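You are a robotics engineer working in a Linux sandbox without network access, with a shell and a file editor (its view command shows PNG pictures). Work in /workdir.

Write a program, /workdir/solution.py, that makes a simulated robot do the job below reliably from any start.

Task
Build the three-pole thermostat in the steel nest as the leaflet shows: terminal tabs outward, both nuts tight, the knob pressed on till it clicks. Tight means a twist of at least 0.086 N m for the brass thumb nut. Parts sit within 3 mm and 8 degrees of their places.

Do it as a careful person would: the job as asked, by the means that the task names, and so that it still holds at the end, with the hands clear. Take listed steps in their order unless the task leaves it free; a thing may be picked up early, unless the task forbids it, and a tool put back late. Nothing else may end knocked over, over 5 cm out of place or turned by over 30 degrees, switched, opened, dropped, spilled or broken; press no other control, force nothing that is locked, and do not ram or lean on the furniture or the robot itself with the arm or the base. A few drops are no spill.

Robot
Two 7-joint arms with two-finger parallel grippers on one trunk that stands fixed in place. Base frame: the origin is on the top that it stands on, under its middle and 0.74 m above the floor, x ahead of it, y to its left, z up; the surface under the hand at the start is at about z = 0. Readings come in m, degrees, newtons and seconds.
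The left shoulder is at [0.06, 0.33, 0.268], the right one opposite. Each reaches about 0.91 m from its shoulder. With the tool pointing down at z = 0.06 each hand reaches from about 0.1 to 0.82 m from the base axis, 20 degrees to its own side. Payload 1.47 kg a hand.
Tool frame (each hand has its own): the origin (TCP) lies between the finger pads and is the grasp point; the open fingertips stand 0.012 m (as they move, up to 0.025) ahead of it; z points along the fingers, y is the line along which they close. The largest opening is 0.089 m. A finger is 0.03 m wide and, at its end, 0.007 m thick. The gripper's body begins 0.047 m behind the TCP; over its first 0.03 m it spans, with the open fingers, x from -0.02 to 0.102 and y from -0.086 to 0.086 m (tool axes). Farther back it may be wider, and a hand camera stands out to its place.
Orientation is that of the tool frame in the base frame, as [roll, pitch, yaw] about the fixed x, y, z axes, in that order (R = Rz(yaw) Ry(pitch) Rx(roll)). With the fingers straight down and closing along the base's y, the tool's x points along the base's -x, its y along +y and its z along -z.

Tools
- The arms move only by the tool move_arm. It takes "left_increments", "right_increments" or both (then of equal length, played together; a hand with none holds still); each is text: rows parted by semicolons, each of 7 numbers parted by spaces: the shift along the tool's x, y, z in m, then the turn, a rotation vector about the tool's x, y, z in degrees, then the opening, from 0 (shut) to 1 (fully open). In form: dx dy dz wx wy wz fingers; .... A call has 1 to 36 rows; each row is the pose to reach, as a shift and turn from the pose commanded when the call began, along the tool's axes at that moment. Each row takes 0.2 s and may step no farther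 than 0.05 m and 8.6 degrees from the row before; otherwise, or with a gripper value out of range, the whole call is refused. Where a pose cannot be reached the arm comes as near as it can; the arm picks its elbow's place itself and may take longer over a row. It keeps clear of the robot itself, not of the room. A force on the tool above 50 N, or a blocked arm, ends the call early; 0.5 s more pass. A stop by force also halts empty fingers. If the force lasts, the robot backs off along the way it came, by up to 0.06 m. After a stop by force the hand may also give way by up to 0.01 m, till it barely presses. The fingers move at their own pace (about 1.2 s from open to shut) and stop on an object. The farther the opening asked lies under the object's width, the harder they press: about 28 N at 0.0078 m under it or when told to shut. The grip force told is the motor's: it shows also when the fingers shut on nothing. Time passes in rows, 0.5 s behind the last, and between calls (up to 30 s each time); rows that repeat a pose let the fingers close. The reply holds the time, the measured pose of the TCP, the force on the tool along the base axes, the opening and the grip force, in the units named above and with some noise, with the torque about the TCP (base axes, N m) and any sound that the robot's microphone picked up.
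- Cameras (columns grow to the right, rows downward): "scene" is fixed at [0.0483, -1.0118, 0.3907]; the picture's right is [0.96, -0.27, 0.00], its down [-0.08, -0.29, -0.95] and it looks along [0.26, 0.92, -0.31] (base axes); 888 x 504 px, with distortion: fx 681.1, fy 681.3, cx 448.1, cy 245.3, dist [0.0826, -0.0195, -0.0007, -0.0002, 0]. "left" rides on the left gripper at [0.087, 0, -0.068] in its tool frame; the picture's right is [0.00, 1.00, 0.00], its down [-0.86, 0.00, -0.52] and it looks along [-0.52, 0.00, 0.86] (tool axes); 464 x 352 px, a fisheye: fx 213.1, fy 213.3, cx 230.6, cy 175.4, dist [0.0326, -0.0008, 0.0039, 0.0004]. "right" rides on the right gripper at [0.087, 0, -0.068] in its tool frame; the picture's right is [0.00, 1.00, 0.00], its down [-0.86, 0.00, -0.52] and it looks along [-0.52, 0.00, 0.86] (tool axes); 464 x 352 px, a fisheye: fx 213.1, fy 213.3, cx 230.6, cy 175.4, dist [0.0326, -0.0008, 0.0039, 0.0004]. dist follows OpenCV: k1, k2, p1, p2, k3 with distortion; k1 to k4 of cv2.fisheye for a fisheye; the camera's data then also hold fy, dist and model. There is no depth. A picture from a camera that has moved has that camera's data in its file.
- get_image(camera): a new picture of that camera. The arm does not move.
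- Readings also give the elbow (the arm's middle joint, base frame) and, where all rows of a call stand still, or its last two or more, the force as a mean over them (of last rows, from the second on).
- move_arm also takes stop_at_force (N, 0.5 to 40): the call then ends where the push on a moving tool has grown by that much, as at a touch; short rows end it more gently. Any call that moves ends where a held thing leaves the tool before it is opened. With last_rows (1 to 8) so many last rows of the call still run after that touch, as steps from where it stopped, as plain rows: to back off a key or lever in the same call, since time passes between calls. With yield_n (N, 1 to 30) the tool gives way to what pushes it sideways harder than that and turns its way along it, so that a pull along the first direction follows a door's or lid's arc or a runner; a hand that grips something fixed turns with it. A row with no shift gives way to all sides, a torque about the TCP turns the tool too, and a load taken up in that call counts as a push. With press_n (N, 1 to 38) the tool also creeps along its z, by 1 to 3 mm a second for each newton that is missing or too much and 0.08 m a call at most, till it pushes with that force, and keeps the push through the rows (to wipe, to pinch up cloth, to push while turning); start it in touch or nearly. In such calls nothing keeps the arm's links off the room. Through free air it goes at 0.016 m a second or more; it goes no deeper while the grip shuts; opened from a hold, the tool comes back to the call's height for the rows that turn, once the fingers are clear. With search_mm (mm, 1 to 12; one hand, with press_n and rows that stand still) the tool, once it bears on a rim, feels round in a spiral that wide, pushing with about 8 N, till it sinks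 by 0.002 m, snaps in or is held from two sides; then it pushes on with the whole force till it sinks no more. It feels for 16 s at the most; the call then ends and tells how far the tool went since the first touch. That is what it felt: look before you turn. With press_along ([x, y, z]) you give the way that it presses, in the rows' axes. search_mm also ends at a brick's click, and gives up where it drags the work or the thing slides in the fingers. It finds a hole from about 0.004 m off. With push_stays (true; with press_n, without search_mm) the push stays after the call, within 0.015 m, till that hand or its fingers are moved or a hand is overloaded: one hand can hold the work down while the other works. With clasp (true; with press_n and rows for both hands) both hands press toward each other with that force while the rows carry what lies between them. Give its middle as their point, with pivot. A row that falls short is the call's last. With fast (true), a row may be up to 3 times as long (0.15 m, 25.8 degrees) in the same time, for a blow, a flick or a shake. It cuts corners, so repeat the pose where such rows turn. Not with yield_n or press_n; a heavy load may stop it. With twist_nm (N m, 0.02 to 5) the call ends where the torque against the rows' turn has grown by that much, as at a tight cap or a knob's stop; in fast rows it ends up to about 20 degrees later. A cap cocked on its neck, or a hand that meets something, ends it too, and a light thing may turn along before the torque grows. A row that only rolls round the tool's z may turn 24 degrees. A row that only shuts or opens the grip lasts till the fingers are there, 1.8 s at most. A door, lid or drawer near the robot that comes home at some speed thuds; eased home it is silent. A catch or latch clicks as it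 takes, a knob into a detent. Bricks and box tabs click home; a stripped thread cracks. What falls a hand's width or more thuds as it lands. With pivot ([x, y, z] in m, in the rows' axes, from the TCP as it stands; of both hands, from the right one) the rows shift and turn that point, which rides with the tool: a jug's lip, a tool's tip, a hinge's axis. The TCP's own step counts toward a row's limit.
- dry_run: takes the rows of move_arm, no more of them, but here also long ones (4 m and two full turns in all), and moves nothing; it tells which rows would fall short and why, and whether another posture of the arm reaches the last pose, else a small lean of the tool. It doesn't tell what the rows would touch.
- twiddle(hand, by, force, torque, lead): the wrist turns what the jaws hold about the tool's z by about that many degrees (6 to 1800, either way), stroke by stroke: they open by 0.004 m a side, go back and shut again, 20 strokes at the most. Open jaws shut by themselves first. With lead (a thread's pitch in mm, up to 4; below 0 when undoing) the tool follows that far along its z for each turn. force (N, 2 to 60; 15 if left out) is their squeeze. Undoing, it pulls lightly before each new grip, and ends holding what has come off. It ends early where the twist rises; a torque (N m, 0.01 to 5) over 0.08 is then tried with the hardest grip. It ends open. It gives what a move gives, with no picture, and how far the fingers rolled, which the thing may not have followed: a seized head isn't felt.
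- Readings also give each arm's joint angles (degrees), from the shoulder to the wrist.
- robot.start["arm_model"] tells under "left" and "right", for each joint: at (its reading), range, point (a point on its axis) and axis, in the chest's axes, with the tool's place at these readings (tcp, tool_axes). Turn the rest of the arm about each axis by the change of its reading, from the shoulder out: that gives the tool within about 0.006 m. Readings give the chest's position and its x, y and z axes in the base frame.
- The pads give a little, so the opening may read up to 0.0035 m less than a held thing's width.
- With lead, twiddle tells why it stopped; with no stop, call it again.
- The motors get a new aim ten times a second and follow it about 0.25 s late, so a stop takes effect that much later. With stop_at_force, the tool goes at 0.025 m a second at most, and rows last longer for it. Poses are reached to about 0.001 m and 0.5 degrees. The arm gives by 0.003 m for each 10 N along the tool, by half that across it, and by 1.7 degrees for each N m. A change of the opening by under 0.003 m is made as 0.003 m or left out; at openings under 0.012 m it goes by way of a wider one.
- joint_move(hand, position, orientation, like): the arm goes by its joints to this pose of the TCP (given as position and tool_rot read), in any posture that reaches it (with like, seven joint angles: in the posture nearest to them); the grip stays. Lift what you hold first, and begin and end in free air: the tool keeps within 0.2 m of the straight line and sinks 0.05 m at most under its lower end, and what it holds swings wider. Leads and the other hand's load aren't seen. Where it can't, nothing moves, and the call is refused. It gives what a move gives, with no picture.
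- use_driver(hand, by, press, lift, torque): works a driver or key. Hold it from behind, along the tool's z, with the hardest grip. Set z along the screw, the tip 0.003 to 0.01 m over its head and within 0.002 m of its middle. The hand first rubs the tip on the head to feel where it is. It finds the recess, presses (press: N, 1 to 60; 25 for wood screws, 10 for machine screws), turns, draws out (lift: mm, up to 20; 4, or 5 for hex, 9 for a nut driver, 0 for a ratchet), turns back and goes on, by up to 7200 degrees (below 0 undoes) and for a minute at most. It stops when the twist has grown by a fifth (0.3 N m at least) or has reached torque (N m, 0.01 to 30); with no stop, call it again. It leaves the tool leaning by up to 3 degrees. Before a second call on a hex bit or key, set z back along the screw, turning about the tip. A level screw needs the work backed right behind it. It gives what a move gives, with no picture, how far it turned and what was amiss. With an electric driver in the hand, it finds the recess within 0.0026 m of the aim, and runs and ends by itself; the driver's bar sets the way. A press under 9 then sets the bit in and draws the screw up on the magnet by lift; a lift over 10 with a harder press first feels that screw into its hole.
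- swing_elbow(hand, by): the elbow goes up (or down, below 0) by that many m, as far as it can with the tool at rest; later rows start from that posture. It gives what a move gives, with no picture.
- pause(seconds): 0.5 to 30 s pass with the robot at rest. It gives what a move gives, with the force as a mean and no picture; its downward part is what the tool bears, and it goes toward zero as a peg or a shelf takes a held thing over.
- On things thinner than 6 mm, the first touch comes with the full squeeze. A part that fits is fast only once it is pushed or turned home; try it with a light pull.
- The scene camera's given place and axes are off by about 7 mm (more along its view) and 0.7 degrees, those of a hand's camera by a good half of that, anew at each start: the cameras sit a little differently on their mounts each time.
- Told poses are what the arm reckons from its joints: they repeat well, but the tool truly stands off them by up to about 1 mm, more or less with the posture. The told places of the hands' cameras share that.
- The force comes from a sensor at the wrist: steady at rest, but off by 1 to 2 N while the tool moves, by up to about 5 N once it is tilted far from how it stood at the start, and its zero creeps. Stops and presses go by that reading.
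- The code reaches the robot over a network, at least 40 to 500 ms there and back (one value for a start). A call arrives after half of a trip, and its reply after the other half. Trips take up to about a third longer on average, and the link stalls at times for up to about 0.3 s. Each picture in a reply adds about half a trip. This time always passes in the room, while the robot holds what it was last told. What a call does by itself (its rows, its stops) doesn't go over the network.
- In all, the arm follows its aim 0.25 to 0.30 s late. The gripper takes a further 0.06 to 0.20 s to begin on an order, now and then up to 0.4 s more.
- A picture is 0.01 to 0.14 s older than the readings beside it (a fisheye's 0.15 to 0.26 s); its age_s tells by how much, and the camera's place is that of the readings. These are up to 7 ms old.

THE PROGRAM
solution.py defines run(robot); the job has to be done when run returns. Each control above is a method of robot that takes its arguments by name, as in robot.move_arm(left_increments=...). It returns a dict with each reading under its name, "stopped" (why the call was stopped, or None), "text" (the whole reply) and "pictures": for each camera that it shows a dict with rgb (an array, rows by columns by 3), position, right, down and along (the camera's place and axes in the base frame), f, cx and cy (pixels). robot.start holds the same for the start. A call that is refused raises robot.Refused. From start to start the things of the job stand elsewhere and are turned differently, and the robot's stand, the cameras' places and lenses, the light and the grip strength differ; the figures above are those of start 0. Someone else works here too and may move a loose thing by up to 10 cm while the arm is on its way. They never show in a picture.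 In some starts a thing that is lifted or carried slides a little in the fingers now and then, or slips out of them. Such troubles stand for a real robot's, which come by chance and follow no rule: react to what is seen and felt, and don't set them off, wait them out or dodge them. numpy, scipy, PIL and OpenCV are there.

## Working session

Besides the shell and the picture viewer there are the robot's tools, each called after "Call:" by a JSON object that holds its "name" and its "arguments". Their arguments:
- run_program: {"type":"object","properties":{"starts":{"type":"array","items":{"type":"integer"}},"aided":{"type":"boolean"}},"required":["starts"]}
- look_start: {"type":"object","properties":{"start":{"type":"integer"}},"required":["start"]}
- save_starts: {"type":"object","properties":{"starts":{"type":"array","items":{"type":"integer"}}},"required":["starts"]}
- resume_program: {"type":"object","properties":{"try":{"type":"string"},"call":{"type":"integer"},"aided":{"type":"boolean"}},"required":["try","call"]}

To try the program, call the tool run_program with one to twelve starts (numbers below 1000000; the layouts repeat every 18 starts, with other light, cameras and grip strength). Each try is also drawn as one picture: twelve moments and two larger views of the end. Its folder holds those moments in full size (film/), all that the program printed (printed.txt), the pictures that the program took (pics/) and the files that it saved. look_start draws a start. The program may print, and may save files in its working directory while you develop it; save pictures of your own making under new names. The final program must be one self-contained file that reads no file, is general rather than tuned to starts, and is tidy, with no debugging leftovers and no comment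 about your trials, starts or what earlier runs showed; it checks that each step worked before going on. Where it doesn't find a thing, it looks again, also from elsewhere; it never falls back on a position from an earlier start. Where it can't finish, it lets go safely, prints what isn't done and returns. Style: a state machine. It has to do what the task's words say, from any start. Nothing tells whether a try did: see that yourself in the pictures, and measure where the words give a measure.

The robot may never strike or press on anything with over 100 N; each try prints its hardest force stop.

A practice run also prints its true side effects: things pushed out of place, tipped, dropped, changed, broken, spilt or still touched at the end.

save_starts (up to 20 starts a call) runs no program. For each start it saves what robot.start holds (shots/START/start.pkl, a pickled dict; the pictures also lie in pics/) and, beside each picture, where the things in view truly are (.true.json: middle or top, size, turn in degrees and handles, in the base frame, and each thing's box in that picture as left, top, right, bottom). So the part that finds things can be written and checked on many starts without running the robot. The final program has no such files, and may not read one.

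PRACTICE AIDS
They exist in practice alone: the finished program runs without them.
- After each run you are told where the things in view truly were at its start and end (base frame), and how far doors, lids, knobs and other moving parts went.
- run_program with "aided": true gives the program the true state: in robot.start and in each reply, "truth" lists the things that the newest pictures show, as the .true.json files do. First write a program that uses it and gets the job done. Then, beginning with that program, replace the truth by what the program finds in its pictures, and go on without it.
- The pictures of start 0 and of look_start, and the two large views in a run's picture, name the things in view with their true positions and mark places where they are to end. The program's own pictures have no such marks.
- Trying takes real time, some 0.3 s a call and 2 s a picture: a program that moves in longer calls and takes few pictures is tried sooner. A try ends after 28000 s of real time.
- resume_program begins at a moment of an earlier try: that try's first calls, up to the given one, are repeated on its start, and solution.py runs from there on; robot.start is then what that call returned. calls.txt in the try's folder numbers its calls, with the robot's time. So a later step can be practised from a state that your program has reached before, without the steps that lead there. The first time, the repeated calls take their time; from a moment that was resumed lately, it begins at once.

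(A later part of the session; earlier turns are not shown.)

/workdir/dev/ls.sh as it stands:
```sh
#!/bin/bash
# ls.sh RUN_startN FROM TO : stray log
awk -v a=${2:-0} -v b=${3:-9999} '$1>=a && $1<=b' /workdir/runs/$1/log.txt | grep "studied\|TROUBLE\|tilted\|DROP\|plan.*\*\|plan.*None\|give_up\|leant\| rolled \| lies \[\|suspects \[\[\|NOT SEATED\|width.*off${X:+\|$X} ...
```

Call:
{"name": "run_program", "arguments": {"starts": [0,1,2,3,4,5,7,10,11,13], "aided": true}}

```text
start 0: the program ran to its end; ended at 2292 s after 841 calls; force stops 0; side effects: none; picture: runs/046_start0/film.png
truly, at the start (base frame, m): ceramic switch body middle [0.222, 0.233, 0.036], turned -124.0 degrees; brass terminal middle [0.195, 0.076, 0.013], turned -107.0 degrees; brass terminal middle [0.185, 0.032, 0.013], turned -102.0 degrees; brass terminal middle [0.176, -0.011, 0.013], turned -97.0 degrees; brass terminal middle [0.24, 0.065, 0.013], turned -107.0 degrees; brass terminal middle [0.23, 0.022, 0.013], turned -102.0 degrees; brass terminal middle [0.221, -0.021, 0.013], turned -97.0 degrees; contact bridge middle [0.404, 0.064, 0.02], turned -59.0 degrees; contact bridge middle [0.425, 0.025, 0.02], turned -63.0 degrees; contact bridge middle [0.445, -0.013, 0.02], turned -67.0 degrees; pusher yoke middle [0.222, -0.238, 0.005], turned 136.0 degrees; sensor capsule middle [0.492, -0.486, 0.008], turned -2.0 degrees; spindle bracket middle [0.331, -0.487, 0.016], turned -163.0 degrees; brass thumb nut middle [0.334, -0.254, 0.005], turned 84.0 degrees; brass thumb nut middle [0.395, -0.363, 0.005], turned 162.0 degrees; dial knob middle [0.413, -0.23, 0.01], turned 33.0 degrees
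truly, at the end (base frame, m): ceramic switch body middle [0.33, -0.15, 0.048], turned -90.0 degrees; brass terminal middle [0.306, -0.131, 0.029], turned -90.0 degrees; brass terminal middle [0.354, -0.131, 0.029], turned 88.0 degrees; brass terminal middle [0.354, -0.168, 0.029], turned 90.0 degrees; brass terminal middle [0.305, -0.169, 0.029], turned -90.0 degrees; brass terminal middle [0.306, -0.15, 0.029], turned -90.0 degrees; contact bridge middle [0.33, -0.169, 0.036], turned -90.0 degrees; contact bridge middle [0.33, -0.15, 0.036], turned -90.0 degrees; contact bridge middle [0.33, -0.13, 0.036], turned -90.0 degrees; pusher yoke middle [0.33, -0.15, 0.056], turned 90.0 degrees; sensor capsule middle [0.301, -0.181, 0.045], turned -72.0 degrees; spindle bracket middle [0.269, -0.233, 0.02], turned -38.0 degrees; brass thumb nut middle [0.348, -0.247, 0.007], turned 122.0 degrees; brass thumb nut middle [0.395, -0.37, 0.005], turned 146.0 degrees; dial knob middle [0.413, -0.23, 0.01], turned 33.0 degrees
carry: let go on purpose
grasp: the fingers did not get hold of the body
grasp: the fingers did not get hold of the body
grasp: the fingers did not get hold of the body
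carry: let go on purpose
carry: let go on purpose
carry: let go on purpose
carry: let go on purpose
carry: let go on purpose
Not done: capsule, bracket

start 1: the program ran to its end; ended at 2410 s after 982 calls; force stops 0; side effects: none; picture: runs/046_start1/film.png
truly, at the start (base frame, m): ceramic switch body middle [0.42, 0.32, 0.036], turned 54.0 degrees; brass terminal middle [0.183, 0.194, 0.013], turned -78.0 degrees; brass terminal middle [0.195, 0.151, 0.013], turned -73.0 degrees; brass terminal middle [0.207, 0.108, 0.013], turned -68.0 degrees; brass terminal middle [0.227, 0.206, 0.013], turned -78.0 degrees; brass terminal middle [0.239, 0.163, 0.013], turned -73.0 degrees; brass terminal middle [0.251, 0.121, 0.013], turned -68.0 degrees; contact bridge middle [0.384, 0.157, 0.02], turned -75.0 degrees; contact bridge middle [0.394, 0.114, 0.02], turned -79.0 degrees; contact bridge middle [0.403, 0.071, 0.02], turned -83.0 degrees; pusher yoke middle [0.387, -0.336, 0.005], turned -133.0 degrees; sensor capsule middle [0.159, -0.082, 0.008], turned -39.0 degrees; spindle bracket middle [0.38, -0.23, 0.016], turned 155.0 degrees; brass thumb nut middle [0.264, -0.116, 0.005], turned 66.0 degrees; brass thumb nut middle [0.182, -0.259, 0.005], turned 15.0 degrees; dial knob middle [0.353, -0.135, 0.01], turned -6.0 degrees
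truly, at the end (base frame, m): ceramic switch body middle [0.33, -0.05, 0.048], turned 90.0 degrees; brass terminal middle [0.306, -0.05, 0.029], turned -90.0 degrees; brass terminal middle [0.354, -0.068, 0.029], turned 90.0 degrees; brass terminal middle [0.306, -0.03, 0.029], turned -93.0 degrees; brass terminal middle [0.306, -0.069, 0.029], turned -90.0 degrees; brass terminal middle [0.354, -0.031, 0.029], turned 90.0 degrees; contact bridge middle [0.33, -0.03, 0.035], turned -90.0 degrees; contact bridge middle [0.33, -0.069, 0.035], turned -90.0 degrees; contact bridge middle [0.33, -0.05, 0.036], turned -90.0 degrees; pusher yoke middle [0.329, -0.049, 0.055], turned -90.0 degrees; sensor capsule middle [0.35, -0.049, 0.063], turned -95.0 degrees; spindle bracket middle [0.355, -0.149, 0.025], turned 64.0 degrees; brass thumb nut middle [0.213, -0.124, 0.005], turned 71.0 degrees; brass thumb nut middle [0.182, -0.259, 0.005], turned 15.0 degrees; dial knob middle [0.363, -0.141, 0.01], turned -7.0 degrees
carry: let go on purpose
grasp: the fingers did not get hold of the body
carry: let go on purpose
carry: let go on purpose
carry: let go on purpose
grasp: the fingers did not get hold of the capsule
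grasp: the fingers did not get hold of the capsule
grasp: the fingers did not get hold of the capsule
carry: let go on purpose
inspect: no free way for the right hand
inspect: no free way for the right hand
inspect: no free way for the right hand
inspect: no free way for the right hand
inspect: no free way for the right hand
inspect: no free way for the right hand
inspect: no free way for the right hand
inspect: no free way for the right hand
inspect: no free way for the right hand
inspect: no free way for the right hand
inspect: no free way for the right hand
inspect: no free way for the right hand
Not done: capsule, bracket

start 2: the program ran to its end; ended at 786 s after 280 calls; force stops 0; side effects: none; picture: runs/046_start2/film.png
truly, at the start (base frame, m): ceramic switch body middle [0.266, 0.337, 0.036], turned 144.0 degrees; brass terminal middle [0.225, 0.053, 0.013], turned -89.0 degrees; brass terminal middle [0.229, 0.008, 0.013], turned -84.0 degrees; brass terminal middle [0.234, -0.036, 0.013], turned -79.0 degrees; brass terminal middle [0.271, 0.057, 0.013], turned -89.0 degrees; brass terminal middle [0.275, 0.013, 0.013], turned -84.0 degrees; brass terminal middle [0.279, -0.032, 0.013], turned -79.0 degrees; contact bridge middle [0.481, 0.132, 0.02], turned -74.0 degrees; contact bridge middle [0.491, 0.09, 0.02], turned -78.0 degrees; contact bridge middle [0.501, 0.047, 0.02], turned -82.0 degrees; pusher yoke middle [0.286, -0.297, 0.005], turned -143.0 degrees; sensor capsule middle [0.227, -0.144, 0.008], turned -88.0 degrees; spindle bracket middle [0.487, -0.315, 0.016], turned -40.0 degrees; brass thumb nut middle [0.436, -0.108, 0.005], turned 42.0 degrees; brass thumb nut middle [0.336, -0.18, 0.005], turned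 -59.0 degrees; dial knob middle [0.346, -0.414, 0.01], turned -52.0 degrees
truly, at the end (base frame, m): ceramic switch body middle [0.536, -0.277, 0.02], turned -114.0 degrees; brass terminal middle [0.225, 0.053, 0.013], turned -89.0 degrees; brass terminal middle [0.229, 0.008, 0.013], turned -84.0 degrees; brass terminal middle [0.234, -0.036, 0.013], turned -79.0 degrees; brass terminal middle [0.271, 0.057, 0.013], turned -89.0 degrees; brass terminal middle [0.275, 0.013, 0.013], turned -84.0 degrees; brass terminal middle [0.279, -0.032, 0.013], turned -79.0 degrees; contact bridge middle [0.481, 0.132, 0.02], turned -73.0 degrees; contact bridge middle [0.492, 0.09, 0.02], turned -77.0 degrees; contact bridge middle [0.502, 0.047, 0.02], turned -81.0 degrees; pusher yoke middle [0.286, -0.297, 0.005], turned -143.0 degrees; sensor capsule middle [0.227, -0.144, 0.008], turned -88.0 degrees; spindle bracket middle [0.49, -0.319, 0.016], turned -41.0 degrees; brass thumb nut middle [0.484, -0.125, 0.005], turned 44.0 degrees; brass thumb nut middle [0.336, -0.18, 0.005], turned -59.0 degrees; dial knob middle [0.346, -0.414, 0.01], turned -52.0 degrees
carry: let go on purpose
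carry: let go on purpose
grasp: the fingers did not get hold of the body
grasp: the fingers did not get hold of the body
grasp: the fingers did not get hold of the body
grasp: the fingers did not get hold of the body
grasp: the fingers did not get hold of the body
grasp: the fingers did not get hold of the body
Not done: switch body, terminal 1, terminal 2, terminal 3, terminal 4, terminal 5, terminal 6, bridge 1, bridge 2, bridge 3, yoke, capsule, bracket

start 3: the program ran to its end; ended at 1447 s after 713 calls; force stops 0; side effects: none; picture: runs/046_start3/film.png
truly, at the start (base frame, m): ceramic switch body middle [0.839, -0.09, 0.036], turned 129.0 degrees; brass terminal middle [0.643, 0.054, 0.013], turned 166.0 degrees; brass terminal middle [0.6, 0.061, 0.013], turned 171.0 degrees; brass terminal middle [0.556, 0.069, 0.013], turned 176.0 degrees; brass terminal middle [0.635, 0.008, 0.013], turned 166.0 degrees; brass terminal middle [0.592, 0.016, 0.013], turned 171.0 degrees; brass terminal middle [0.548, 0.024, 0.013], turned 176.0 degrees; contact bridge middle [0.598, -0.128, 0.02], turned -147.0 degrees; contact bridge middle [0.56, -0.15, 0.02], turned -151.0 degrees; contact bridge middle [0.522, -0.172, 0.02], turned -155.0 degrees; pusher yoke middle [0.323, 0.164, 0.005], turned -68.0 degrees; sensor capsule middle [0.262, -0.113, 0.008], turned 92.0 degrees; spindle bracket middle [0.245, 0.0, 0.016], turned 6.0 degrees; brass thumb nut middle [0.135, 0.068, 0.005], turned 117.0 degrees; brass thumb nut middle [0.078, -0.217, 0.005], turned -53.0 degrees; dial knob middle [0.158, 0.237, 0.01], turned -149.0 degrees
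truly, at the end (base frame, m): ceramic switch body middle [0.4, -0.03, 0.048], turned 180.0 degrees; brass terminal middle [0.382, -0.054, 0.029], turned 0.0 degrees; brass terminal middle [0.42, -0.054, 0.029], turned 1.0 degrees; brass terminal middle [0.381, -0.006, 0.029], turned -180.0 degrees; brass terminal middle [0.401, -0.006, 0.029], turned 180.0 degrees; brass terminal middle [0.42, -0.006, 0.029], turned -180.0 degrees; brass terminal middle [0.4, -0.054, 0.029], turned 0.0 degrees; contact bridge middle [0.42, -0.03, 0.035], turned -180.0 degrees; contact bridge middle [0.382, -0.03, 0.035], turned 180.0 degrees; contact bridge middle [0.401, -0.03, 0.036], turned 180.0 degrees; pusher yoke middle [0.401, -0.03, 0.055], turned 0.0 degrees; sensor capsule middle [0.401, -0.033, 0.064], turned 180.0 degrees; spindle bracket middle [0.401, -0.03, 0.084], turned 180.0 degrees; brass thumb nut middle [0.135, 0.068, 0.005], turned 117.0 degrees; brass thumb nut middle [0.078, -0.217, 0.005], turned -53.0 degrees; dial knob middle [0.158, 0.237, 0.01], turned -149.0 degrees
carry: let go on purpose
carry: let go on purpose
carry: let go on purpose
carry: let go on purpose
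carry: let go on purpose
approach: no free way for the left hand
approach: no free way for the left hand
carry: let go on purpose
carry: stopped in row 6 (right hand): the held thing left the tool; the commanded pose is now the measured one
The thermostat is built.

start 4: the program ran to its end; ended at 1799 s after 735 calls; force stops 0; side effects: none; picture: runs/046_start4/film.png
truly, at the start (base frame, m): ceramic switch body middle [0.5, 0.165, 0.036], turned -30.0 degrees; brass terminal middle [0.318, 0.08, 0.013], turned -110.0 degrees; brass terminal middle [0.305, 0.037, 0.013], turned -105.0 degrees; brass terminal middle [0.293, -0.005, 0.013], turned -100.0 degrees; brass terminal middle [0.362, 0.067, 0.013], turned -110.0 degrees; brass terminal middle [0.35, 0.025, 0.013], turned -105.0 degrees; brass terminal middle [0.337, -0.018, 0.013], turned -100.0 degrees; contact bridge middle [0.484, -0.022, 0.02], turned -80.0 degrees; contact bridge middle [0.489, -0.066, 0.02], turned -84.0 degrees; contact bridge middle [0.494, -0.11, 0.02], turned -88.0 degrees; pusher yoke middle [0.466, -0.432, 0.005], turned -156.0 degrees; sensor capsule middle [0.405, -0.316, 0.008], turned 103.0 degrees; spindle bracket middle [0.233, -0.218, 0.016], turned 103.0 degrees; brass thumb nut middle [0.656, -0.473, 0.005], turned 172.0 degrees; brass thumb nut middle [0.218, -0.341, 0.005], turned -149.0 degrees; dial knob middle [0.517, -0.241, 0.01], turned -172.0 degrees
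truly, at the end (base frame, m): ceramic switch body middle [0.38, -0.2, 0.048], turned -90.0 degrees; brass terminal middle [0.356, -0.219, 0.029], turned -90.0 degrees; contact bridge middle [0.379, -0.219, 0.036], turned -90.0 degrees; pusher yoke middle [0.38, -0.199, 0.056], turned -90.0 degrees; sensor capsule middle [0.384, -0.255, 0.033], turned -174.0 degrees; spindle bracket middle [0.233, -0.218, 0.016], turned 103.0 degrees; brass thumb nut middle [0.656, -0.473, 0.005], turned 172.0 degrees; brass thumb nut middle [0.218, -0.341, 0.005], turned -149.0 degrees; dial knob middle [0.517, -0.241, 0.01], turned -172.0 degrees
carry: let go on purpose
grasp: the fingers did not get hold of the body
carry: let go on purpose
carry: let go on purpose
carry: let go on purpose
Not done: capsule, bracket

start 5: the program ran to its end; ended at 507 s after 207 calls; force stops 0; side effects: none; picture: runs/046_start5/film.png
truly, at the start (base frame, m): ceramic switch body middle [0.157, -0.187, 0.036], turned 30.0 degrees; brass terminal middle [0.267, -0.093, 0.013], turned 1.0 degrees; brass terminal middle [0.311, -0.089, 0.013], turned 6.0 degrees; brass terminal middle [0.356, -0.085, 0.013], turned 11.0 degrees; brass terminal middle [0.263, -0.047, 0.013], turned 1.0 degrees; brass terminal middle [0.307, -0.043, 0.013], turned 6.0 degrees; brass terminal middle [0.351, -0.039, 0.013], turned 11.0 degrees; contact bridge middle [0.249, 0.144, 0.02], turned 30.0 degrees; contact bridge middle [0.288, 0.165, 0.02], turned 26.0 degrees; contact bridge middle [0.327, 0.185, 0.02], turned 22.0 degrees; pusher yoke middle [0.455, 0.124, 0.005], turned 65.0 degrees; sensor capsule middle [0.54, -0.114, 0.008], turned -56.0 degrees; spindle bracket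 middle [0.79, 0.02, 0.016], turned 52.0 degrees; brass thumb nut middle [0.79, -0.087, 0.005], turned -128.0 degrees; brass thumb nut middle [0.599, 0.034, 0.005], turned -89.0 degrees; dial knob middle [0.697, -0.135, 0.01], turned -13.0 degrees
truly, at the end (base frame, m): ceramic switch body middle [0.458, -0.036, 0.041], turned 16.0 degrees; brass terminal middle [0.267, -0.093, 0.013], turned 1.0 degrees; brass terminal middle [0.311, -0.089, 0.013], turned 6.0 degrees; brass terminal middle [0.356, -0.085, 0.013], turned 11.0 degrees; brass terminal middle [0.263, -0.047, 0.013], turned 1.0 degrees; brass terminal middle [0.307, -0.043, 0.013], turned 6.0 degrees; brass terminal middle [0.351, -0.039, 0.013], turned 11.0 degrees; contact bridge middle [0.249, 0.144, 0.02], turned 30.0 degrees; contact bridge middle [0.288, 0.165, 0.02], turned 26.0 degrees; contact bridge middle [0.327, 0.185, 0.02], turned 22.0 degrees; pusher yoke middle [0.455, 0.124, 0.005], turned 65.0 degrees; sensor capsule middle [0.54, -0.114, 0.008], turned -56.0 degrees; spindle bracket middle [0.79, 0.02, 0.016], turned 52.0 degrees; brass thumb nut middle [0.79, -0.087, 0.005], turned -128.0 degrees; brass thumb nut middle [0.599, 0.034, 0.005], turned -89.0 degrees; dial knob middle [0.697, -0.135, 0.01], turned -13.0 degrees
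carry: let go on purpose
carry: let go on purpose
Not done: switch body, terminal 1, terminal 2, terminal 3, terminal 4, terminal 5, terminal 6, bridge 1, bridge 2, bridge 3, yoke, capsule, bracket

start 7: the program ran to its end; ended at 2014 s after 841 calls; force stops 0; side effects: none; picture: runs/046_start7/film.png
truly, at the start (base frame, m): ceramic switch body middle [0.269, 0.3, 0.036], turned -129.0 degrees; brass terminal middle [0.209, 0.113, 0.013], turned -94.0 degrees; brass terminal middle [0.209, 0.069, 0.013], turned -89.0 degrees; brass terminal middle [0.209, 0.024, 0.013], turned -84.0 degrees; brass terminal middle [0.255, 0.114, 0.013], turned -94.0 degrees; brass terminal middle [0.255, 0.069, 0.013], turned -89.0 degrees; brass terminal middle [0.255, 0.025, 0.013], turned -84.0 degrees; contact bridge middle [0.435, 0.144, 0.02], turned -112.0 degrees; contact bridge middle [0.416, 0.104, 0.02], turned -116.0 degrees; contact bridge middle [0.397, 0.064, 0.02], turned -120.0 degrees; pusher yoke middle [0.198, -0.129, 0.005], turned 25.0 degrees; sensor capsule middle [0.446, -0.113, 0.008], turned -22.0 degrees; spindle bracket middle [0.292, -0.257, 0.016], turned 87.0 degrees; brass thumb nut middle [0.305, -0.416, 0.005], turned 156.0 degrees; brass thumb nut middle [0.447, -0.429, 0.005], turned -69.0 degrees; dial knob middle [0.386, -0.277, 0.01], turned -109.0 degrees
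truly, at the end (base frame, m): ceramic switch body middle [0.33, -0.1, 0.048], turned -90.0 degrees; brass terminal middle [0.354, -0.1, 0.029], turned 90.0 degrees; brass terminal middle [0.354, -0.119, 0.029], turned 90.0 degrees; contact bridge middle [0.33, -0.119, 0.036], turned 88.0 degrees; pusher yoke middle [0.33, -0.101, 0.056], turned 91.0 degrees; sensor capsule middle [0.358, -0.148, 0.034], turned -135.0 degrees; spindle bracket middle [0.292, -0.257, 0.016], turned 87.0 degrees; brass thumb nut middle [0.305, -0.416, 0.005], turned 156.0 degrees; brass thumb nut middle [0.447, -0.429, 0.005], turned -69.0 degrees; dial knob middle [0.386, -0.277, 0.01], turned -109.0 degrees
carry: let go on purpose
grasp: the fingers did not get hold of the body
grasp: the fingers did not get hold of the body
carry: let go on purpose
approach: no free way for the right hand
carry: let go on purpose
carry: let go on purpose
inspect: no free way for the left hand
grasp: the fingers did not get hold of the bracket
Not done: capsule, bracket

start 10: the program ran to its end; ended at 2497 s after 1005 calls; force stops 0; side effects: none; picture: runs/046_start10/film.png
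truly, at the start (base frame, m): ceramic switch body middle [0.261, 0.398, 0.036], turned 5.0 degrees; brass terminal middle [0.187, 0.227, 0.013], turned -124.0 degrees; brass terminal middle [0.164, 0.189, 0.013], turned -119.0 degrees; brass terminal middle [0.142, 0.15, 0.013], turned -114.0 degrees; brass terminal middle [0.226, 0.204, 0.013], turned -124.0 degrees; brass terminal middle [0.204, 0.165, 0.013], turned -119.0 degrees; brass terminal middle [0.182, 0.127, 0.013], turned -114.0 degrees; contact bridge middle [0.406, 0.295, 0.02], turned -86.0 degrees; contact bridge middle [0.406, 0.251, 0.02], turned -90.0 degrees; contact bridge middle [0.407, 0.207, 0.02], turned -94.0 degrees; pusher yoke middle [0.411, 0.066, 0.005], turned 161.0 degrees; sensor capsule middle [0.346, -0.15, 0.008], turned -18.0 degrees; spindle bracket middle [0.267, -0.444, 0.016], turned 98.0 degrees; brass thumb nut middle [0.363, -0.259, 0.005], turned -142.0 degrees; brass thumb nut middle [0.447, -0.159, 0.005], turned -44.0 degrees; dial knob middle [0.214, -0.201, 0.01], turned 20.0 degrees
truly, at the end (base frame, m): ceramic switch body middle [0.33, 0.0, 0.048], turned -90.0 degrees; brass terminal middle [0.305, -0.001, 0.029], turned -90.0 degrees; brass terminal middle [0.306, -0.019, 0.029], turned -90.0 degrees; brass terminal middle [0.306, 0.018, 0.029], turned -90.0 degrees; contact bridge middle [0.33, 0.018, 0.036], turned -90.0 degrees; contact bridge middle [0.329, -0.019, 0.036], turned -90.0 degrees; contact bridge middle [0.329, -0.001, 0.036], turned -89.0 degrees; pusher yoke middle [0.329, 0.0, 0.056], turned 90.0 degrees; sensor capsule middle [0.356, -0.011, 0.047], turned -114.0 degrees; spindle bracket middle [0.411, -0.067, 0.023], turned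 146.0 degrees; brass thumb nut middle [0.363, -0.259, 0.005], turned -142.0 degrees; brass thumb nut middle [0.452, -0.152, 0.005], turned -15.0 degrees; dial knob middle [0.214, -0.201, 0.01], turned 20.0 degrees; bridge tray middle [0.406, 0.251, 0.007], turned -89.0 degrees
carry: let go on purpose
carry: let go on purpose
carry: stopped in row 6 (left hand): the held thing left the tool; the commanded pose is now the measured one
carry: stopped in row 6 (right hand): the held thing left the tool; the commanded pose is now the measured one
carry: stopped in row 5 (left hand): the held thing left the tool; the commanded pose is now the measured one
carry: let go on purpose
carry: let go on purpose
inspect: no free way for the right hand
carry: let go on purpose
carry: let go on purpose
inspect: no free way for the right hand
Not done: capsule, bracket

start 11: the program ran to its end; ended at 2027 s after 868 calls; force stops 0; side effects: none; picture: runs/046_start11/film.png
truly, at the start (base frame, m): ceramic switch body middle [0.271, 0.311, 0.036], turned 81.0 degrees; brass terminal middle [0.143, 0.109, 0.013], turned -86.0 degrees; brass terminal middle [0.149, 0.065, 0.013], turned -81.0 degrees; brass terminal middle [0.155, 0.021, 0.013], turned -76.0 degrees; brass terminal middle [0.188, 0.115, 0.013], turned -86.0 degrees; brass terminal middle [0.194, 0.071, 0.013], turned -81.0 degrees; brass terminal middle [0.2, 0.027, 0.013], turned -76.0 degrees; contact bridge middle [0.419, 0.173, 0.02], turned -113.0 degrees; contact bridge middle [0.4, 0.134, 0.02], turned -117.0 degrees; contact bridge middle [0.38, 0.094, 0.02], turned -121.0 degrees; pusher yoke middle [0.162, -0.066, 0.005], turned -22.0 degrees; sensor capsule middle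 [0.483, -0.415, 0.008], turned -137.0 degrees; spindle bracket middle [0.431, -0.085, 0.016], turned -3.0 degrees; brass thumb nut middle [0.418, -0.163, 0.005], turned -73.0 degrees; brass thumb nut middle [0.154, -0.455, 0.005], turned 43.0 degrees; dial knob middle [0.235, -0.154, 0.01], turned 51.0 degrees
truly, at the end (base frame, m): ceramic switch body middle [0.33, -0.05, 0.048], turned 90.0 degrees; brass terminal middle [0.306, -0.05, 0.029], turned -90.0 degrees; brass terminal middle [0.306, -0.031, 0.029], turned -90.0 degrees; brass terminal middle [0.353, -0.031, 0.029], turned 90.0 degrees; brass terminal middle [0.354, -0.05, 0.029], turned 88.0 degrees; brass terminal middle [0.353, -0.07, 0.029], turned 90.0 degrees; brass terminal middle [0.306, -0.07, 0.029], turned -90.0 degrees; contact bridge middle [0.329, -0.031, 0.035], turned -91.0 degrees; contact bridge middle [0.329, -0.05, 0.036], turned -89.0 degrees; contact bridge middle [0.33, -0.069, 0.035], turned -90.0 degrees; pusher yoke middle [0.329, -0.05, 0.055], turned 90.0 degrees; sensor capsule middle [0.331, -0.05, 0.064], turned -91.0 degrees; spindle bracket middle [0.329, -0.051, 0.084], turned 90.0 degrees; brass thumb nut middle [0.419, -0.163, 0.005], turned -72.0 degrees; brass thumb nut middle [0.154, -0.455, 0.005], turned 43.0 degrees; dial knob middle [0.235, -0.154, 0.01], turned 51.0 degrees
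carry: let go on purpose
grasp: the fingers did not get hold of the body
carry: let go on purpose
carry: let go on purpose
carry: let go on purpose
carry: let go on purpose
carry: stopped in row 9 (right hand): the held thing left the tool; the commanded pose is now the measured one
carry: let go on purpose
The thermostat is built.

start 13: the program ran to its end; ended at 2028 s after 863 calls; force stops 0; side effects: none; picture: runs/046_start13/film.png
truly, at the start (base frame, m): ceramic switch body middle [0.629, 0.371, 0.036], turned 1.0 degrees; brass terminal middle [0.283, 0.254, 0.013], turned -130.0 degrees; brass terminal middle [0.257, 0.218, 0.013], turned -125.0 degrees; brass terminal middle [0.23, 0.183, 0.013], turned -120.0 degrees; brass terminal middle [0.32, 0.227, 0.013], turned -130.0 degrees; brass terminal middle [0.294, 0.191, 0.013], turned -125.0 degrees; brass terminal middle [0.267, 0.155, 0.013], turned -120.0 degrees; contact bridge middle [0.484, 0.283, 0.02], turned -101.0 degrees; contact bridge middle [0.473, 0.24, 0.02], turned -105.0 degrees; contact bridge middle [0.462, 0.198, 0.02], turned -109.0 degrees; pusher yoke middle [0.473, -0.222, 0.005], turned -137.0 degrees; sensor capsule middle [0.218, -0.186, 0.008], turned -57.0 degrees; spindle bracket middle [0.576, -0.277, 0.016], turned -48.0 degrees; brass thumb nut middle [0.54, -0.056, 0.005], turned 145.0 degrees; brass thumb nut middle [0.502, -0.116, 0.005], turned -151.0 degrees; dial knob middle [0.406, -0.364, 0.01], turned 176.0 degrees
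truly, at the end (base frame, m): ceramic switch body middle [0.38, 0.05, 0.048], turned -90.0 degrees; brass terminal middle [0.356, 0.05, 0.029], turned -90.0 degrees; brass terminal middle [0.356, 0.069, 0.029], turned -90.0 degrees; brass terminal middle [0.356, 0.031, 0.029], turned -92.0 degrees; contact bridge middle [0.38, 0.05, 0.036], turned -90.0 degrees; contact bridge middle [0.38, 0.031, 0.035], turned -90.0 degrees; contact bridge middle [0.38, 0.069, 0.035], turned -90.0 degrees; pusher yoke middle [0.38, 0.05, 0.055], turned -90.0 degrees; sensor capsule middle [0.401, 0.05, 0.063], turned -99.0 degrees; spindle bracket middle [0.47, -0.024, 0.011], turned 49.0 degrees; brass thumb nut middle [0.54, -0.056, 0.005], turned 145.0 degrees; brass thumb nut middle [0.503, -0.116, 0.005], turned -150.0 degrees; dial knob middle [0.406, -0.364, 0.01], turned 176.0 degrees
carry: let go on purpose
grasp: the fingers did not get hold of the body
grasp: the fingers did not get hold of the body
grasp: the fingers did not get hold of the body
grasp: the fingers did not get hold of the body
grasp: the fingers did not get hold of the body
grasp: the fingers did not get hold of the body
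carry: let go on purpose
carry: let go on purpose
carry: stopped in row 4 (left hand): the held thing left the tool; the commanded pose is now the measured one
carry: let go on purpose
carry: let go on purpose
inspect: no free way for the left hand
Not done: capsule, bracket
```

```bash
cd /workdir/dev; for n in 2 5; do echo "--- $n"; W=150 X="DONE" ./ls.sh 046_start$n 0 9999 | grep -v "lies \[\|suspects" | head -34; done
```

```text
--- 2
39 plan right nut(438,-108,-0|0.85) (16, 2.5, 0.0, 8) 30 cost 49.30 None [ 495.34 -177.95 0. 0. 0. -0. ] leans -0.00 0.00
51 width 54.10 tool off [-0.26 0.17 -0.27 -0. 0.1 0.05]
51 DONE switch body {'orient': 1, 'calibrate': 2, 'choose': 2, 'approach': 2, 'grasp': 1, 'carry': 1}
55 DROPPING switch body 53 100 [375.72 -27.47 128.17]
57 TROUBLE let go on purpose
61 true tilted [('body', [426, 37, 18], 110)]
69 studied [430.15 31.84 -1. ] 3 ('body(418,4,164|0.88)', 110.0, ([420.52, 13.98, 25.92]))
69 plan right body*(418,4,164|0.88) (81.9, 0, 0.0, 0.0) 88.90 cost 98.13 None [ 495.86 -461.1 9.08 6.72 -25.85 -148.92] leans -20.00 70.00
75 width 81.90 tool off [ 0.19 -0.21 -0.16 0. -0.1 0.01]
94 width 54.10 tool off [ 0.39 0.25 -0.07 0. -0.1 -0.09]
94 DONE switch body {'recover': 1, 'survey': 1, 'choose': 3, 'inspect': 1, 'approach': 2, 'grasp': 2, 'carry': 2, 'set_down': 1}
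97 DROPPING switch body 176 100 [ 477.95 -270.19 128.12]
99 TROUBLE let go on purpose
103 true tilted [('body', [534, -276, 20], 114)]
112 studied [ 529.07 -272.51 -1. ] 3 ('body(506,-261,54|0.86)', 114.0, ([ 514.64, -265.34, 29.28]))
112 plan right body*(506,-261,54|0.86) (81.9, 0, 0.0, 0.0) 88.90 cost 121.67 None [ 496.1 -343.8 15.96 6.95 -49.47 -160.81] leans -10.00 70.00
118 width 88.70 tool off [-0.98 -0.2 -6.04 -0.65 0.1 0.28]
118 TROUBLE the fingers did not get hold of the body
136 studied [ 514.52 -240.61 -1. ] 3 ('body(507,-261,55|0.85)', 114.0, ([ 515.22, -265.48, 29.69]))
136 plan right body*(507,-261,55|0.85) (81.9, 0, 0.0, 0.0) 88.90 cost 136.14 None [ 498.6 -330.93 22.07 48.3 -11.23 -30.77] leans 30.00 -35.00
145 width 88.70 tool off [ 3.02 0.28 -5.41 0.39 -0.1 0.37]
145 TROUBLE the fingers did not get hold of the body
164 studied [ 511.32 -288.75 -1. ] 3 ('body(507,-260,55|0.85)', 114.0, ([ 515.18, -265.02, 29.34]))
164 plan right body*(507,-260,55|0.85) (81.9, 0, 0.0, 0.0) 88.90 cost 143.52 None [ 497.01 -346.31 23.99 13.17 -76.5 -150.29] leans 10.00 70.00
170 width 88.70 tool off [ 1.57 -0.1 -5.47 -0.43 0.2 0.19]
170 TROUBLE the fingers did not get hold of the body
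174 true tilted [('body', [535, -276, 20], 114)]
198 studied [ 511.18 -291.67 -1. ] 3 ('body(506,-260,55|0.89)', 114.0, ([ 514.91, -264.77, 29.68]))
198 plan left body*(506,-260,55|0.89) (81.9, 0, 0.0, 0.0) 88.90 cost 181.06 None [ 103.87 -133.79 23.95 47.77 -33.65 -71.29] leans 10.00 70.00
213 width 85.70 tool off [ 2.57 2.28 -6.77 -0.64 0.3 0.24]
213 TROUBLE the fingers did not get hold of the body
217 true tilted [('body', [535, -277, 20], 114)]
236 studied [ 505.22 -275.98 -1. ] 3 ('body(507,-263,56|0.89)', 114.0, ([ 515.16, -267.28, 29.65]))
236 plan right body*(507,-263,56|0.89) (81.9, 0, 0.0, 0.0) 88.90 cost 435.86 None [ 491.77 -328.63 35.47 111.93 23.42 6.8 ] leans -10.00 -10.00
--- 5
65 plan left body(158,-188,30|0.93) (8.5, 32, 35.0, 0.0) 22.50 cost 44.82 None [ 95.19 -132.84 0. 0. 0. 75.27] leans -0.00 0.00
72 width 8.40 tool off [ 0.19 0.15 0.35 -0.1 -0.2 -0.01]
86 width 54.00 tool off [-0.04 0.11 -0.37 0.1 0. 0.19]
86 DONE switch body {'orient': 1, 'calibrate': 2, 'choose': 10, 'search': 8, 'approach': 2, 'grasp': 2, 'carry': 2, 'set_down': 1}
90 DROPPING switch body 20 100 [467.89 6.94 128.24]
92 TROUBLE let go on purpose
96 true tilted [('body', [510, 15, 53], 7)]
106 studied [512.18 6.64 14. ] 3 ('body(512,12,124|0.87)', 7.0, ([511.2 , 12.8 , 27.09]))
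106 plan left body*(512,12,124|0.87) (53.9, 0, 0.0, 0.0) 62.90 cost 46.38 None [ 135.54 -133.43 1.45 -2.83 -0.04 169.36] leans 0.00 -5.00
114 width 54.00 tool off [ 3.36 0.14 -5.48 0.4 0.6 0.15]
130 width 54.00 tool off [-0.43 0.2 0.43 -0.1 0.2 -0.14]
130 DONE switch body {'recover': 1, 'survey': 1, 'choose': 3, 'inspect': 1, 'approach': 2, 'grasp': 2, 'carry': 2, 'set_down': 1}
133 DROPPING switch body 129 100 [366.9 -38.11 127.47]
135 TROUBLE let go on purpose
139 true tilted [('body', [458, -36, 41], 90)]
149 studied [428.82 -47.42 -1. ] 3 ('body(419,-47,18|0.30)', 77.0, ([428.84, -43.31, 37.78]))
182 studied [476.92 -48.17 -1. ] 3 ('body(444,-43,163|0.14)', 1.0, ([443.68, -43.32, 17.45]))
201 == give_up switch body
201 give_up switch body {'recover': 1, 'survey': 1, 'choose': 15, 'inspect': 2, 'search': 13}
```

```bash
cd /workdir/dev; for n in 0 13 4 7; do echo "--- $n"; awk '/DONE switch body/{c++} c<3' ../runs/046_start$n/log.txt | grep "studied\|TROUBLE\|tilted\|DROPP\|plan.*\*\|width" | sed 's/array//; s/  */ /g; s/^ \([0-9]*\) [0-9.]* /\1 /' | cut -c1-140 | head -26; done; grep "picture" ../runs/046_start5/log.txt | awk '$1>135 && $1<185 {print $1,$4}' | tr '\n' ' '
```

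```text
--- 0
46 width 8.40 tool off [-0.03 0. -0.32 0.11 0.1 0.03]
60 width 54.00 tool off [ 0.66 -0.09 0.43 -0.2 0.3 -0.05]
63 DROPPING switch body 216 100 [319.33 86. 127.47]
65 TROUBLE let go on purpose
69 true tilted [('body', [319, 75, 42], 18)]
79 studied [308.63 64.53 -1. ] 3 ('body(307,72,98|0.90)', 18.0, ([310.17, 72.93, 17.43]))
79 plan right body*(307,72,98|0.90) (81.9, 0, 0.0, 0.0) 88.90 cost 34.89 None [292.35 209.3 0.91 -1.31 -1.62 98.31] leans -0.00 -20.00
85 width 88.80 tool off [-2.39 0.51 -6.62 0. -0.9 0.13]
85 TROUBLE the fingers did not get hold of the body
97 studied [319.61 72.68 -1. ] 3 ('body(308,73,98|0.89)', 18.0, ([310.86, 73.1 , 17.33]))
97 plan right body*(308,73,98|0.89) (81.9, 0, 0.0, 0.0) 88.90 cost 37.92 None [292.27 209.58 1.07 -0.96 -2.81 143.41] leans 0.00 20.00
103 width 88.80 tool off [ 2.23 -0.63 -6.63 -0. 0.6 0.23]
103 TROUBLE the fingers did not get hold of the body
107 true tilted [('body', [319, 76, 42], 18)]
117 studied [304.97 75.93 -1. ] 3 ('body(308,74,98|0.86)', 18.0, ([311.2 , 74.37, 17.01]))
117 plan right body*(308,74,98|0.86) (81.9, 0, 0.0, 0.0) 88.90 cost 46.48 None [292.44 209.26 1.22 -1.87 -1.8 97.97] leans 20.00 0.00
123 width 88.80 tool off [ 2.4 0.52 -14.06 -0.14 -0.6 0.11]
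123 TROUBLE the fingers did not get hold of the body
127 true tilted [('body', [320, 76, 42], 17)]
135 studied [315.96 74.51 -1. ] 3 ('body(308,74,97|0.88)', 17.0, ([311.41, 74.76, 17.02]))
135 plan right body*(308,74,97|0.88) (81.9, 0, 0.0, 0.0) 88.90 cost 51.39 None [291.74 208.91 1.13 1.05 2.81 142.44] leans 20.00 35.00
142 width 82.00 tool off [ 0.24 0.22 0.08 -0.2 0.4 0.01]
159 width 54.00 tool off [-0.12 0.54 -0.07 -0. -0. -0.01]
162 DROPPING switch body 72 55 [314.98 -58.81 82.91]
164 TROUBLE let go on purpose
168 true tilted [('body', [320, -51, 43], 10)]
--- 13
49 width 54.00 tool off [-0.04 0.13 0.13 0.2 -0.1 -0.26]
53 DROPPING switch body 112 55 [460.53 155.4 82.89]
55 TROUBLE let go on purpose
59 true tilted [('body', [455, 137, 45], 13), ('brid', [469, 206, 19], 49)]
67 studied [457.02 150.5 -1. ] 3 ('body(457,145,83|0.93)', 13.0, ([456.7 , 142.82, 19.15]))
67 plan left body*(457,145,83|0.93) (53.9, 0, 0.0, 0.0) 62.90 cost 39.50 None [221.01 7.46 1.86 -0.6 2.2 -52.18] leans -0.00 -15.00
73 width 62.80 tool off [ -0.51 1.15 -12.45 0. 0.2 -0.08]
73 TROUBLE the fingers did not get hold of the body
77 true tilted [('body', [455, 131, 44], 12), ('brid', [469, 206, 19], 49)]
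85 studied [455.15 141.49 -1. ] 3 ('body(457,139,82|0.92)', 12.0, ([456.71, 136.47, 18.19]))
85 plan left body*(457,139,82|0.92) (53.9, 0, 0.0, 0.0) 62.90 cost 32.22 None [221.94 7.4 2.44 -0.82 -2.79 37.62] leans 0.00 10.00
91 width 62.80 tool off [ 0.31 -0.91 -11.43 0.5 -0.1 -0.4 ]
91 TROUBLE the fingers did not get hold of the body
95 true tilted [('body', [456, 129, 44], 12), ('brid', [469, 206, 19], 49)]
103 studied [460.09 149.02 -1. ] 3 ('body(458,136,82|0.94)', 12.0, ([457.65, 133.97, 17.82]))
103 plan left body*(458,136,82|0.94) (53.9, 0, 0.0, 0.0) 62.90 cost 53.44 None [221.79 7.39 1.74 -0.62 -1.98 36.98] leans 30.00 20.00
111 width 62.80 tool off [ 4.99 0.93 -10.91 -0.14 -0.2 0.24]
111 TROUBLE the fingers did not get hold of the body
123 studied [449.34 147.47 -1. ] 3 ('body(458,136,82|0.91)', 12.0, ([457.39, 133.71, 17.87]))
123 plan left body*(458,136,82|0.91) (53.9, 0, 0.0, 0.0) 62.90 cost 43.39 None [221.7 7.08 1.91 -1.5 -1.66 -8.22] leans 20.00 30.00
129 width 62.80 tool off [ 3.42 -0.3 -10.35 0.59 -0.1 0.03]
129 TROUBLE the fingers did not get hold of the body
133 true tilted [('body', [457, 127, 44], 11), ('brid', [469, 206, 19], 49)]
141 studied [456.42 143.31 -1. ] 3 ('body(459,134,81|0.91)', 12.0, ([458.05, 132.05, 17.64]))
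141 plan left body*(459,134,81|0.91) (53.9, 0, 0.0, 0.0) 62.90 cost 49.10 None [221.44 7.05 1.53 -1.59 -0.95 -53.73] leans -20.00 -30.00
147 width 62.80 tool off [-3.58 0.92 -9.27 0.06 0.1 0.17]
--- 4
48 width 54.10 tool off [-0.51 -0.19 0.03 0.1 0. -0.04]
51 DROPPING switch body 147 55 [420.67 -37.19 82.96]
53 TROUBLE let go on purpose
57 true tilted [('body', [409, -46, 43], 16)]
67 studied [411.55 -35.25 -1. ] 3 ('body(418,-45,104|0.96)', 16.0, ([415.56, -45.77, 17.66]))
67 plan left body*(418,-45,104|0.96) (81.9, 0, 0.0, 0.0) 88.90 cost 50.35 None [500.38 161.55 1.9 -3.08 -0.25 149.73] leans -0.00 15.00
73 width 88.70 tool off [ 0.18 -1.5 -4.43 0.3 -0. 0.13]
73 TROUBLE the fingers did not get hold of the body
77 true tilted [('body', [412, -45, 43], 16)]
85 studied [421.16 -38.17 -1. ] 3 ('body(422,-44,104|0.96)', 16.0, ([418.77, -43.98, 17.83]))
85 plan left body*(422,-44,104|0.96) (81.9, 0, 0.0, 0.0) 88.90 cost 52.64 None [500.23 161.36 1.73 -2.31 0.24 103.97] leans 0.00 -15.00
92 width 83.30 tool off [ 0.33 1.08 -1.95 -0.1 0.1 0.31]
108 width 54.10 tool off [ 0.14 -0.19 0.43 0.1 -0.1 0.17]
111 DROPPING switch body 79 55 [ 422.51 -110.66 82.53]
113 TROUBLE let go on purpose
117 true tilted [('body', [408, -105, 43], 10)]
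127 studied [409.42 -95.95 -1. ] 3 ('body(408,-112,83|0.94)', 10.0, ([ 407.7 , -109.88, 17.23]))
127 plan left body*(408,-112,83|0.94) (53.9, 0, 0.0, 0.0) 62.90 cost 47.51 None [ 140.78 -119.08 0.86 -0.62 -1.96 173.13] leans 0.00 -10.00
135 width 54.10 tool off [ 1.46 -0.6 -6.01 -0.3 0.5 0.23]
150 width 54.10 tool off [ 0.1 0.34 -0.67 -0.2 -0. -0.02]
--- 7
58 width 53.90 tool off [ 0.43 -0.05 0.03 0.1 0.1 0.05]
62 DROPPING switch body 172 55 [324.49 92.29 82.84]
64 TROUBLE let go on purpose
68 true tilted [('body', [322, 83, 45], 13)]
79 studied [326.29 70.24 -1. ] 3 ('body(330,79,101|0.98)', 13.0, ([327.35, 80.45, 20. ]))
79 plan right body*(330,79,101|0.98) (81.9, 0, 0.0, 0.0) 88.90 cost 50.42 None [ 531.2 -334.82 0.39 -0.33 -1.04 144.9 ] leans 0.00 10.00
86 width 88.70 tool off [ 0.5 0.43 -11.15 -0.17 0.11 0.08]
86 TROUBLE the fingers did not get hold of the body
98 studied [334.5 80.84 -1. ] 3 ('body(330,80,101|0.97)', 13.0, ([327.62, 80.96, 19.79]))
98 plan right body*(330,80,101|0.97) (81.9, 0, 0.0, 0.0) 88.90 cost 53.66 None [ 531.28 -334.92 0.43 -0.67 -0.8 99.88] leans -0.00 -10.00
104 width 88.70 tool off [ 0.32 -0.11 -11.11 0.16 0. -0.01]
104 TROUBLE the fingers did not get hold of the body
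108 true tilted [('body', [322, 84, 45], 13)]
118 studied [320.93 79.96 -1. ] 3 ('body(330,80,101|0.97)', 13.0, ([327.54, 81.35, 19.88]))
118 plan right body*(330,80,101|0.97) (53.9, 0, 0.0, 0.0) 62.90 cost 53.35 None [ 51.43 145.93 1.53 2.76 -0.81 147.2 ] leans -10.00 -20.00
125 width 53.90 tool off [-0.75 -0.29 -0.13 -0.07 0.06 0.17]
150 width 8.40 tool off [ 0.24 -0.29 0.05 -0.1 0.1 -0.03]
173 width 53.90 tool off [ 0.13 -0. 0.03 -0.1 -0.1 0.09]
176 DROPPING switch body 217 100 [389.68 129.44 128.05]
178 TROUBLE let go on purpose
182 true tilted [('body', [283, 160, 18], 110), ('term', [237, 115, 11], 35)]
195 studied [331.84 157.04 -1. ] 3 ('body(315,150,-107|0.84)', 110.0, ([305.61, 152.87, 26.09]))
195 plan right body*(315,150,-107|0.84) (81.9, 0, 0.0, 0.0) 88.90 cost 120.68 None [ 531.99 -336.6 4.72 3.33 -13.36 -151.44] leans -30.00 70
211 width 82.20 tool off [-0.44 0.14 -1.36 0.09 -0.2 -0.02]
224 true tilted [('term', [238, 117, 11], 35)]
229 width 53.90 tool off [-0.14 -0.09 0.03 0. -0. 0.01]
139 025_survey 141 026_inspect 144 027_inspect 149 028_inspect 152 029_search 155 030_search 157 031_search 159 032_search 161 033_search 168 034_search 171 035_search 174 036_inspect 177 037_inspect 182 038_inspect 
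```

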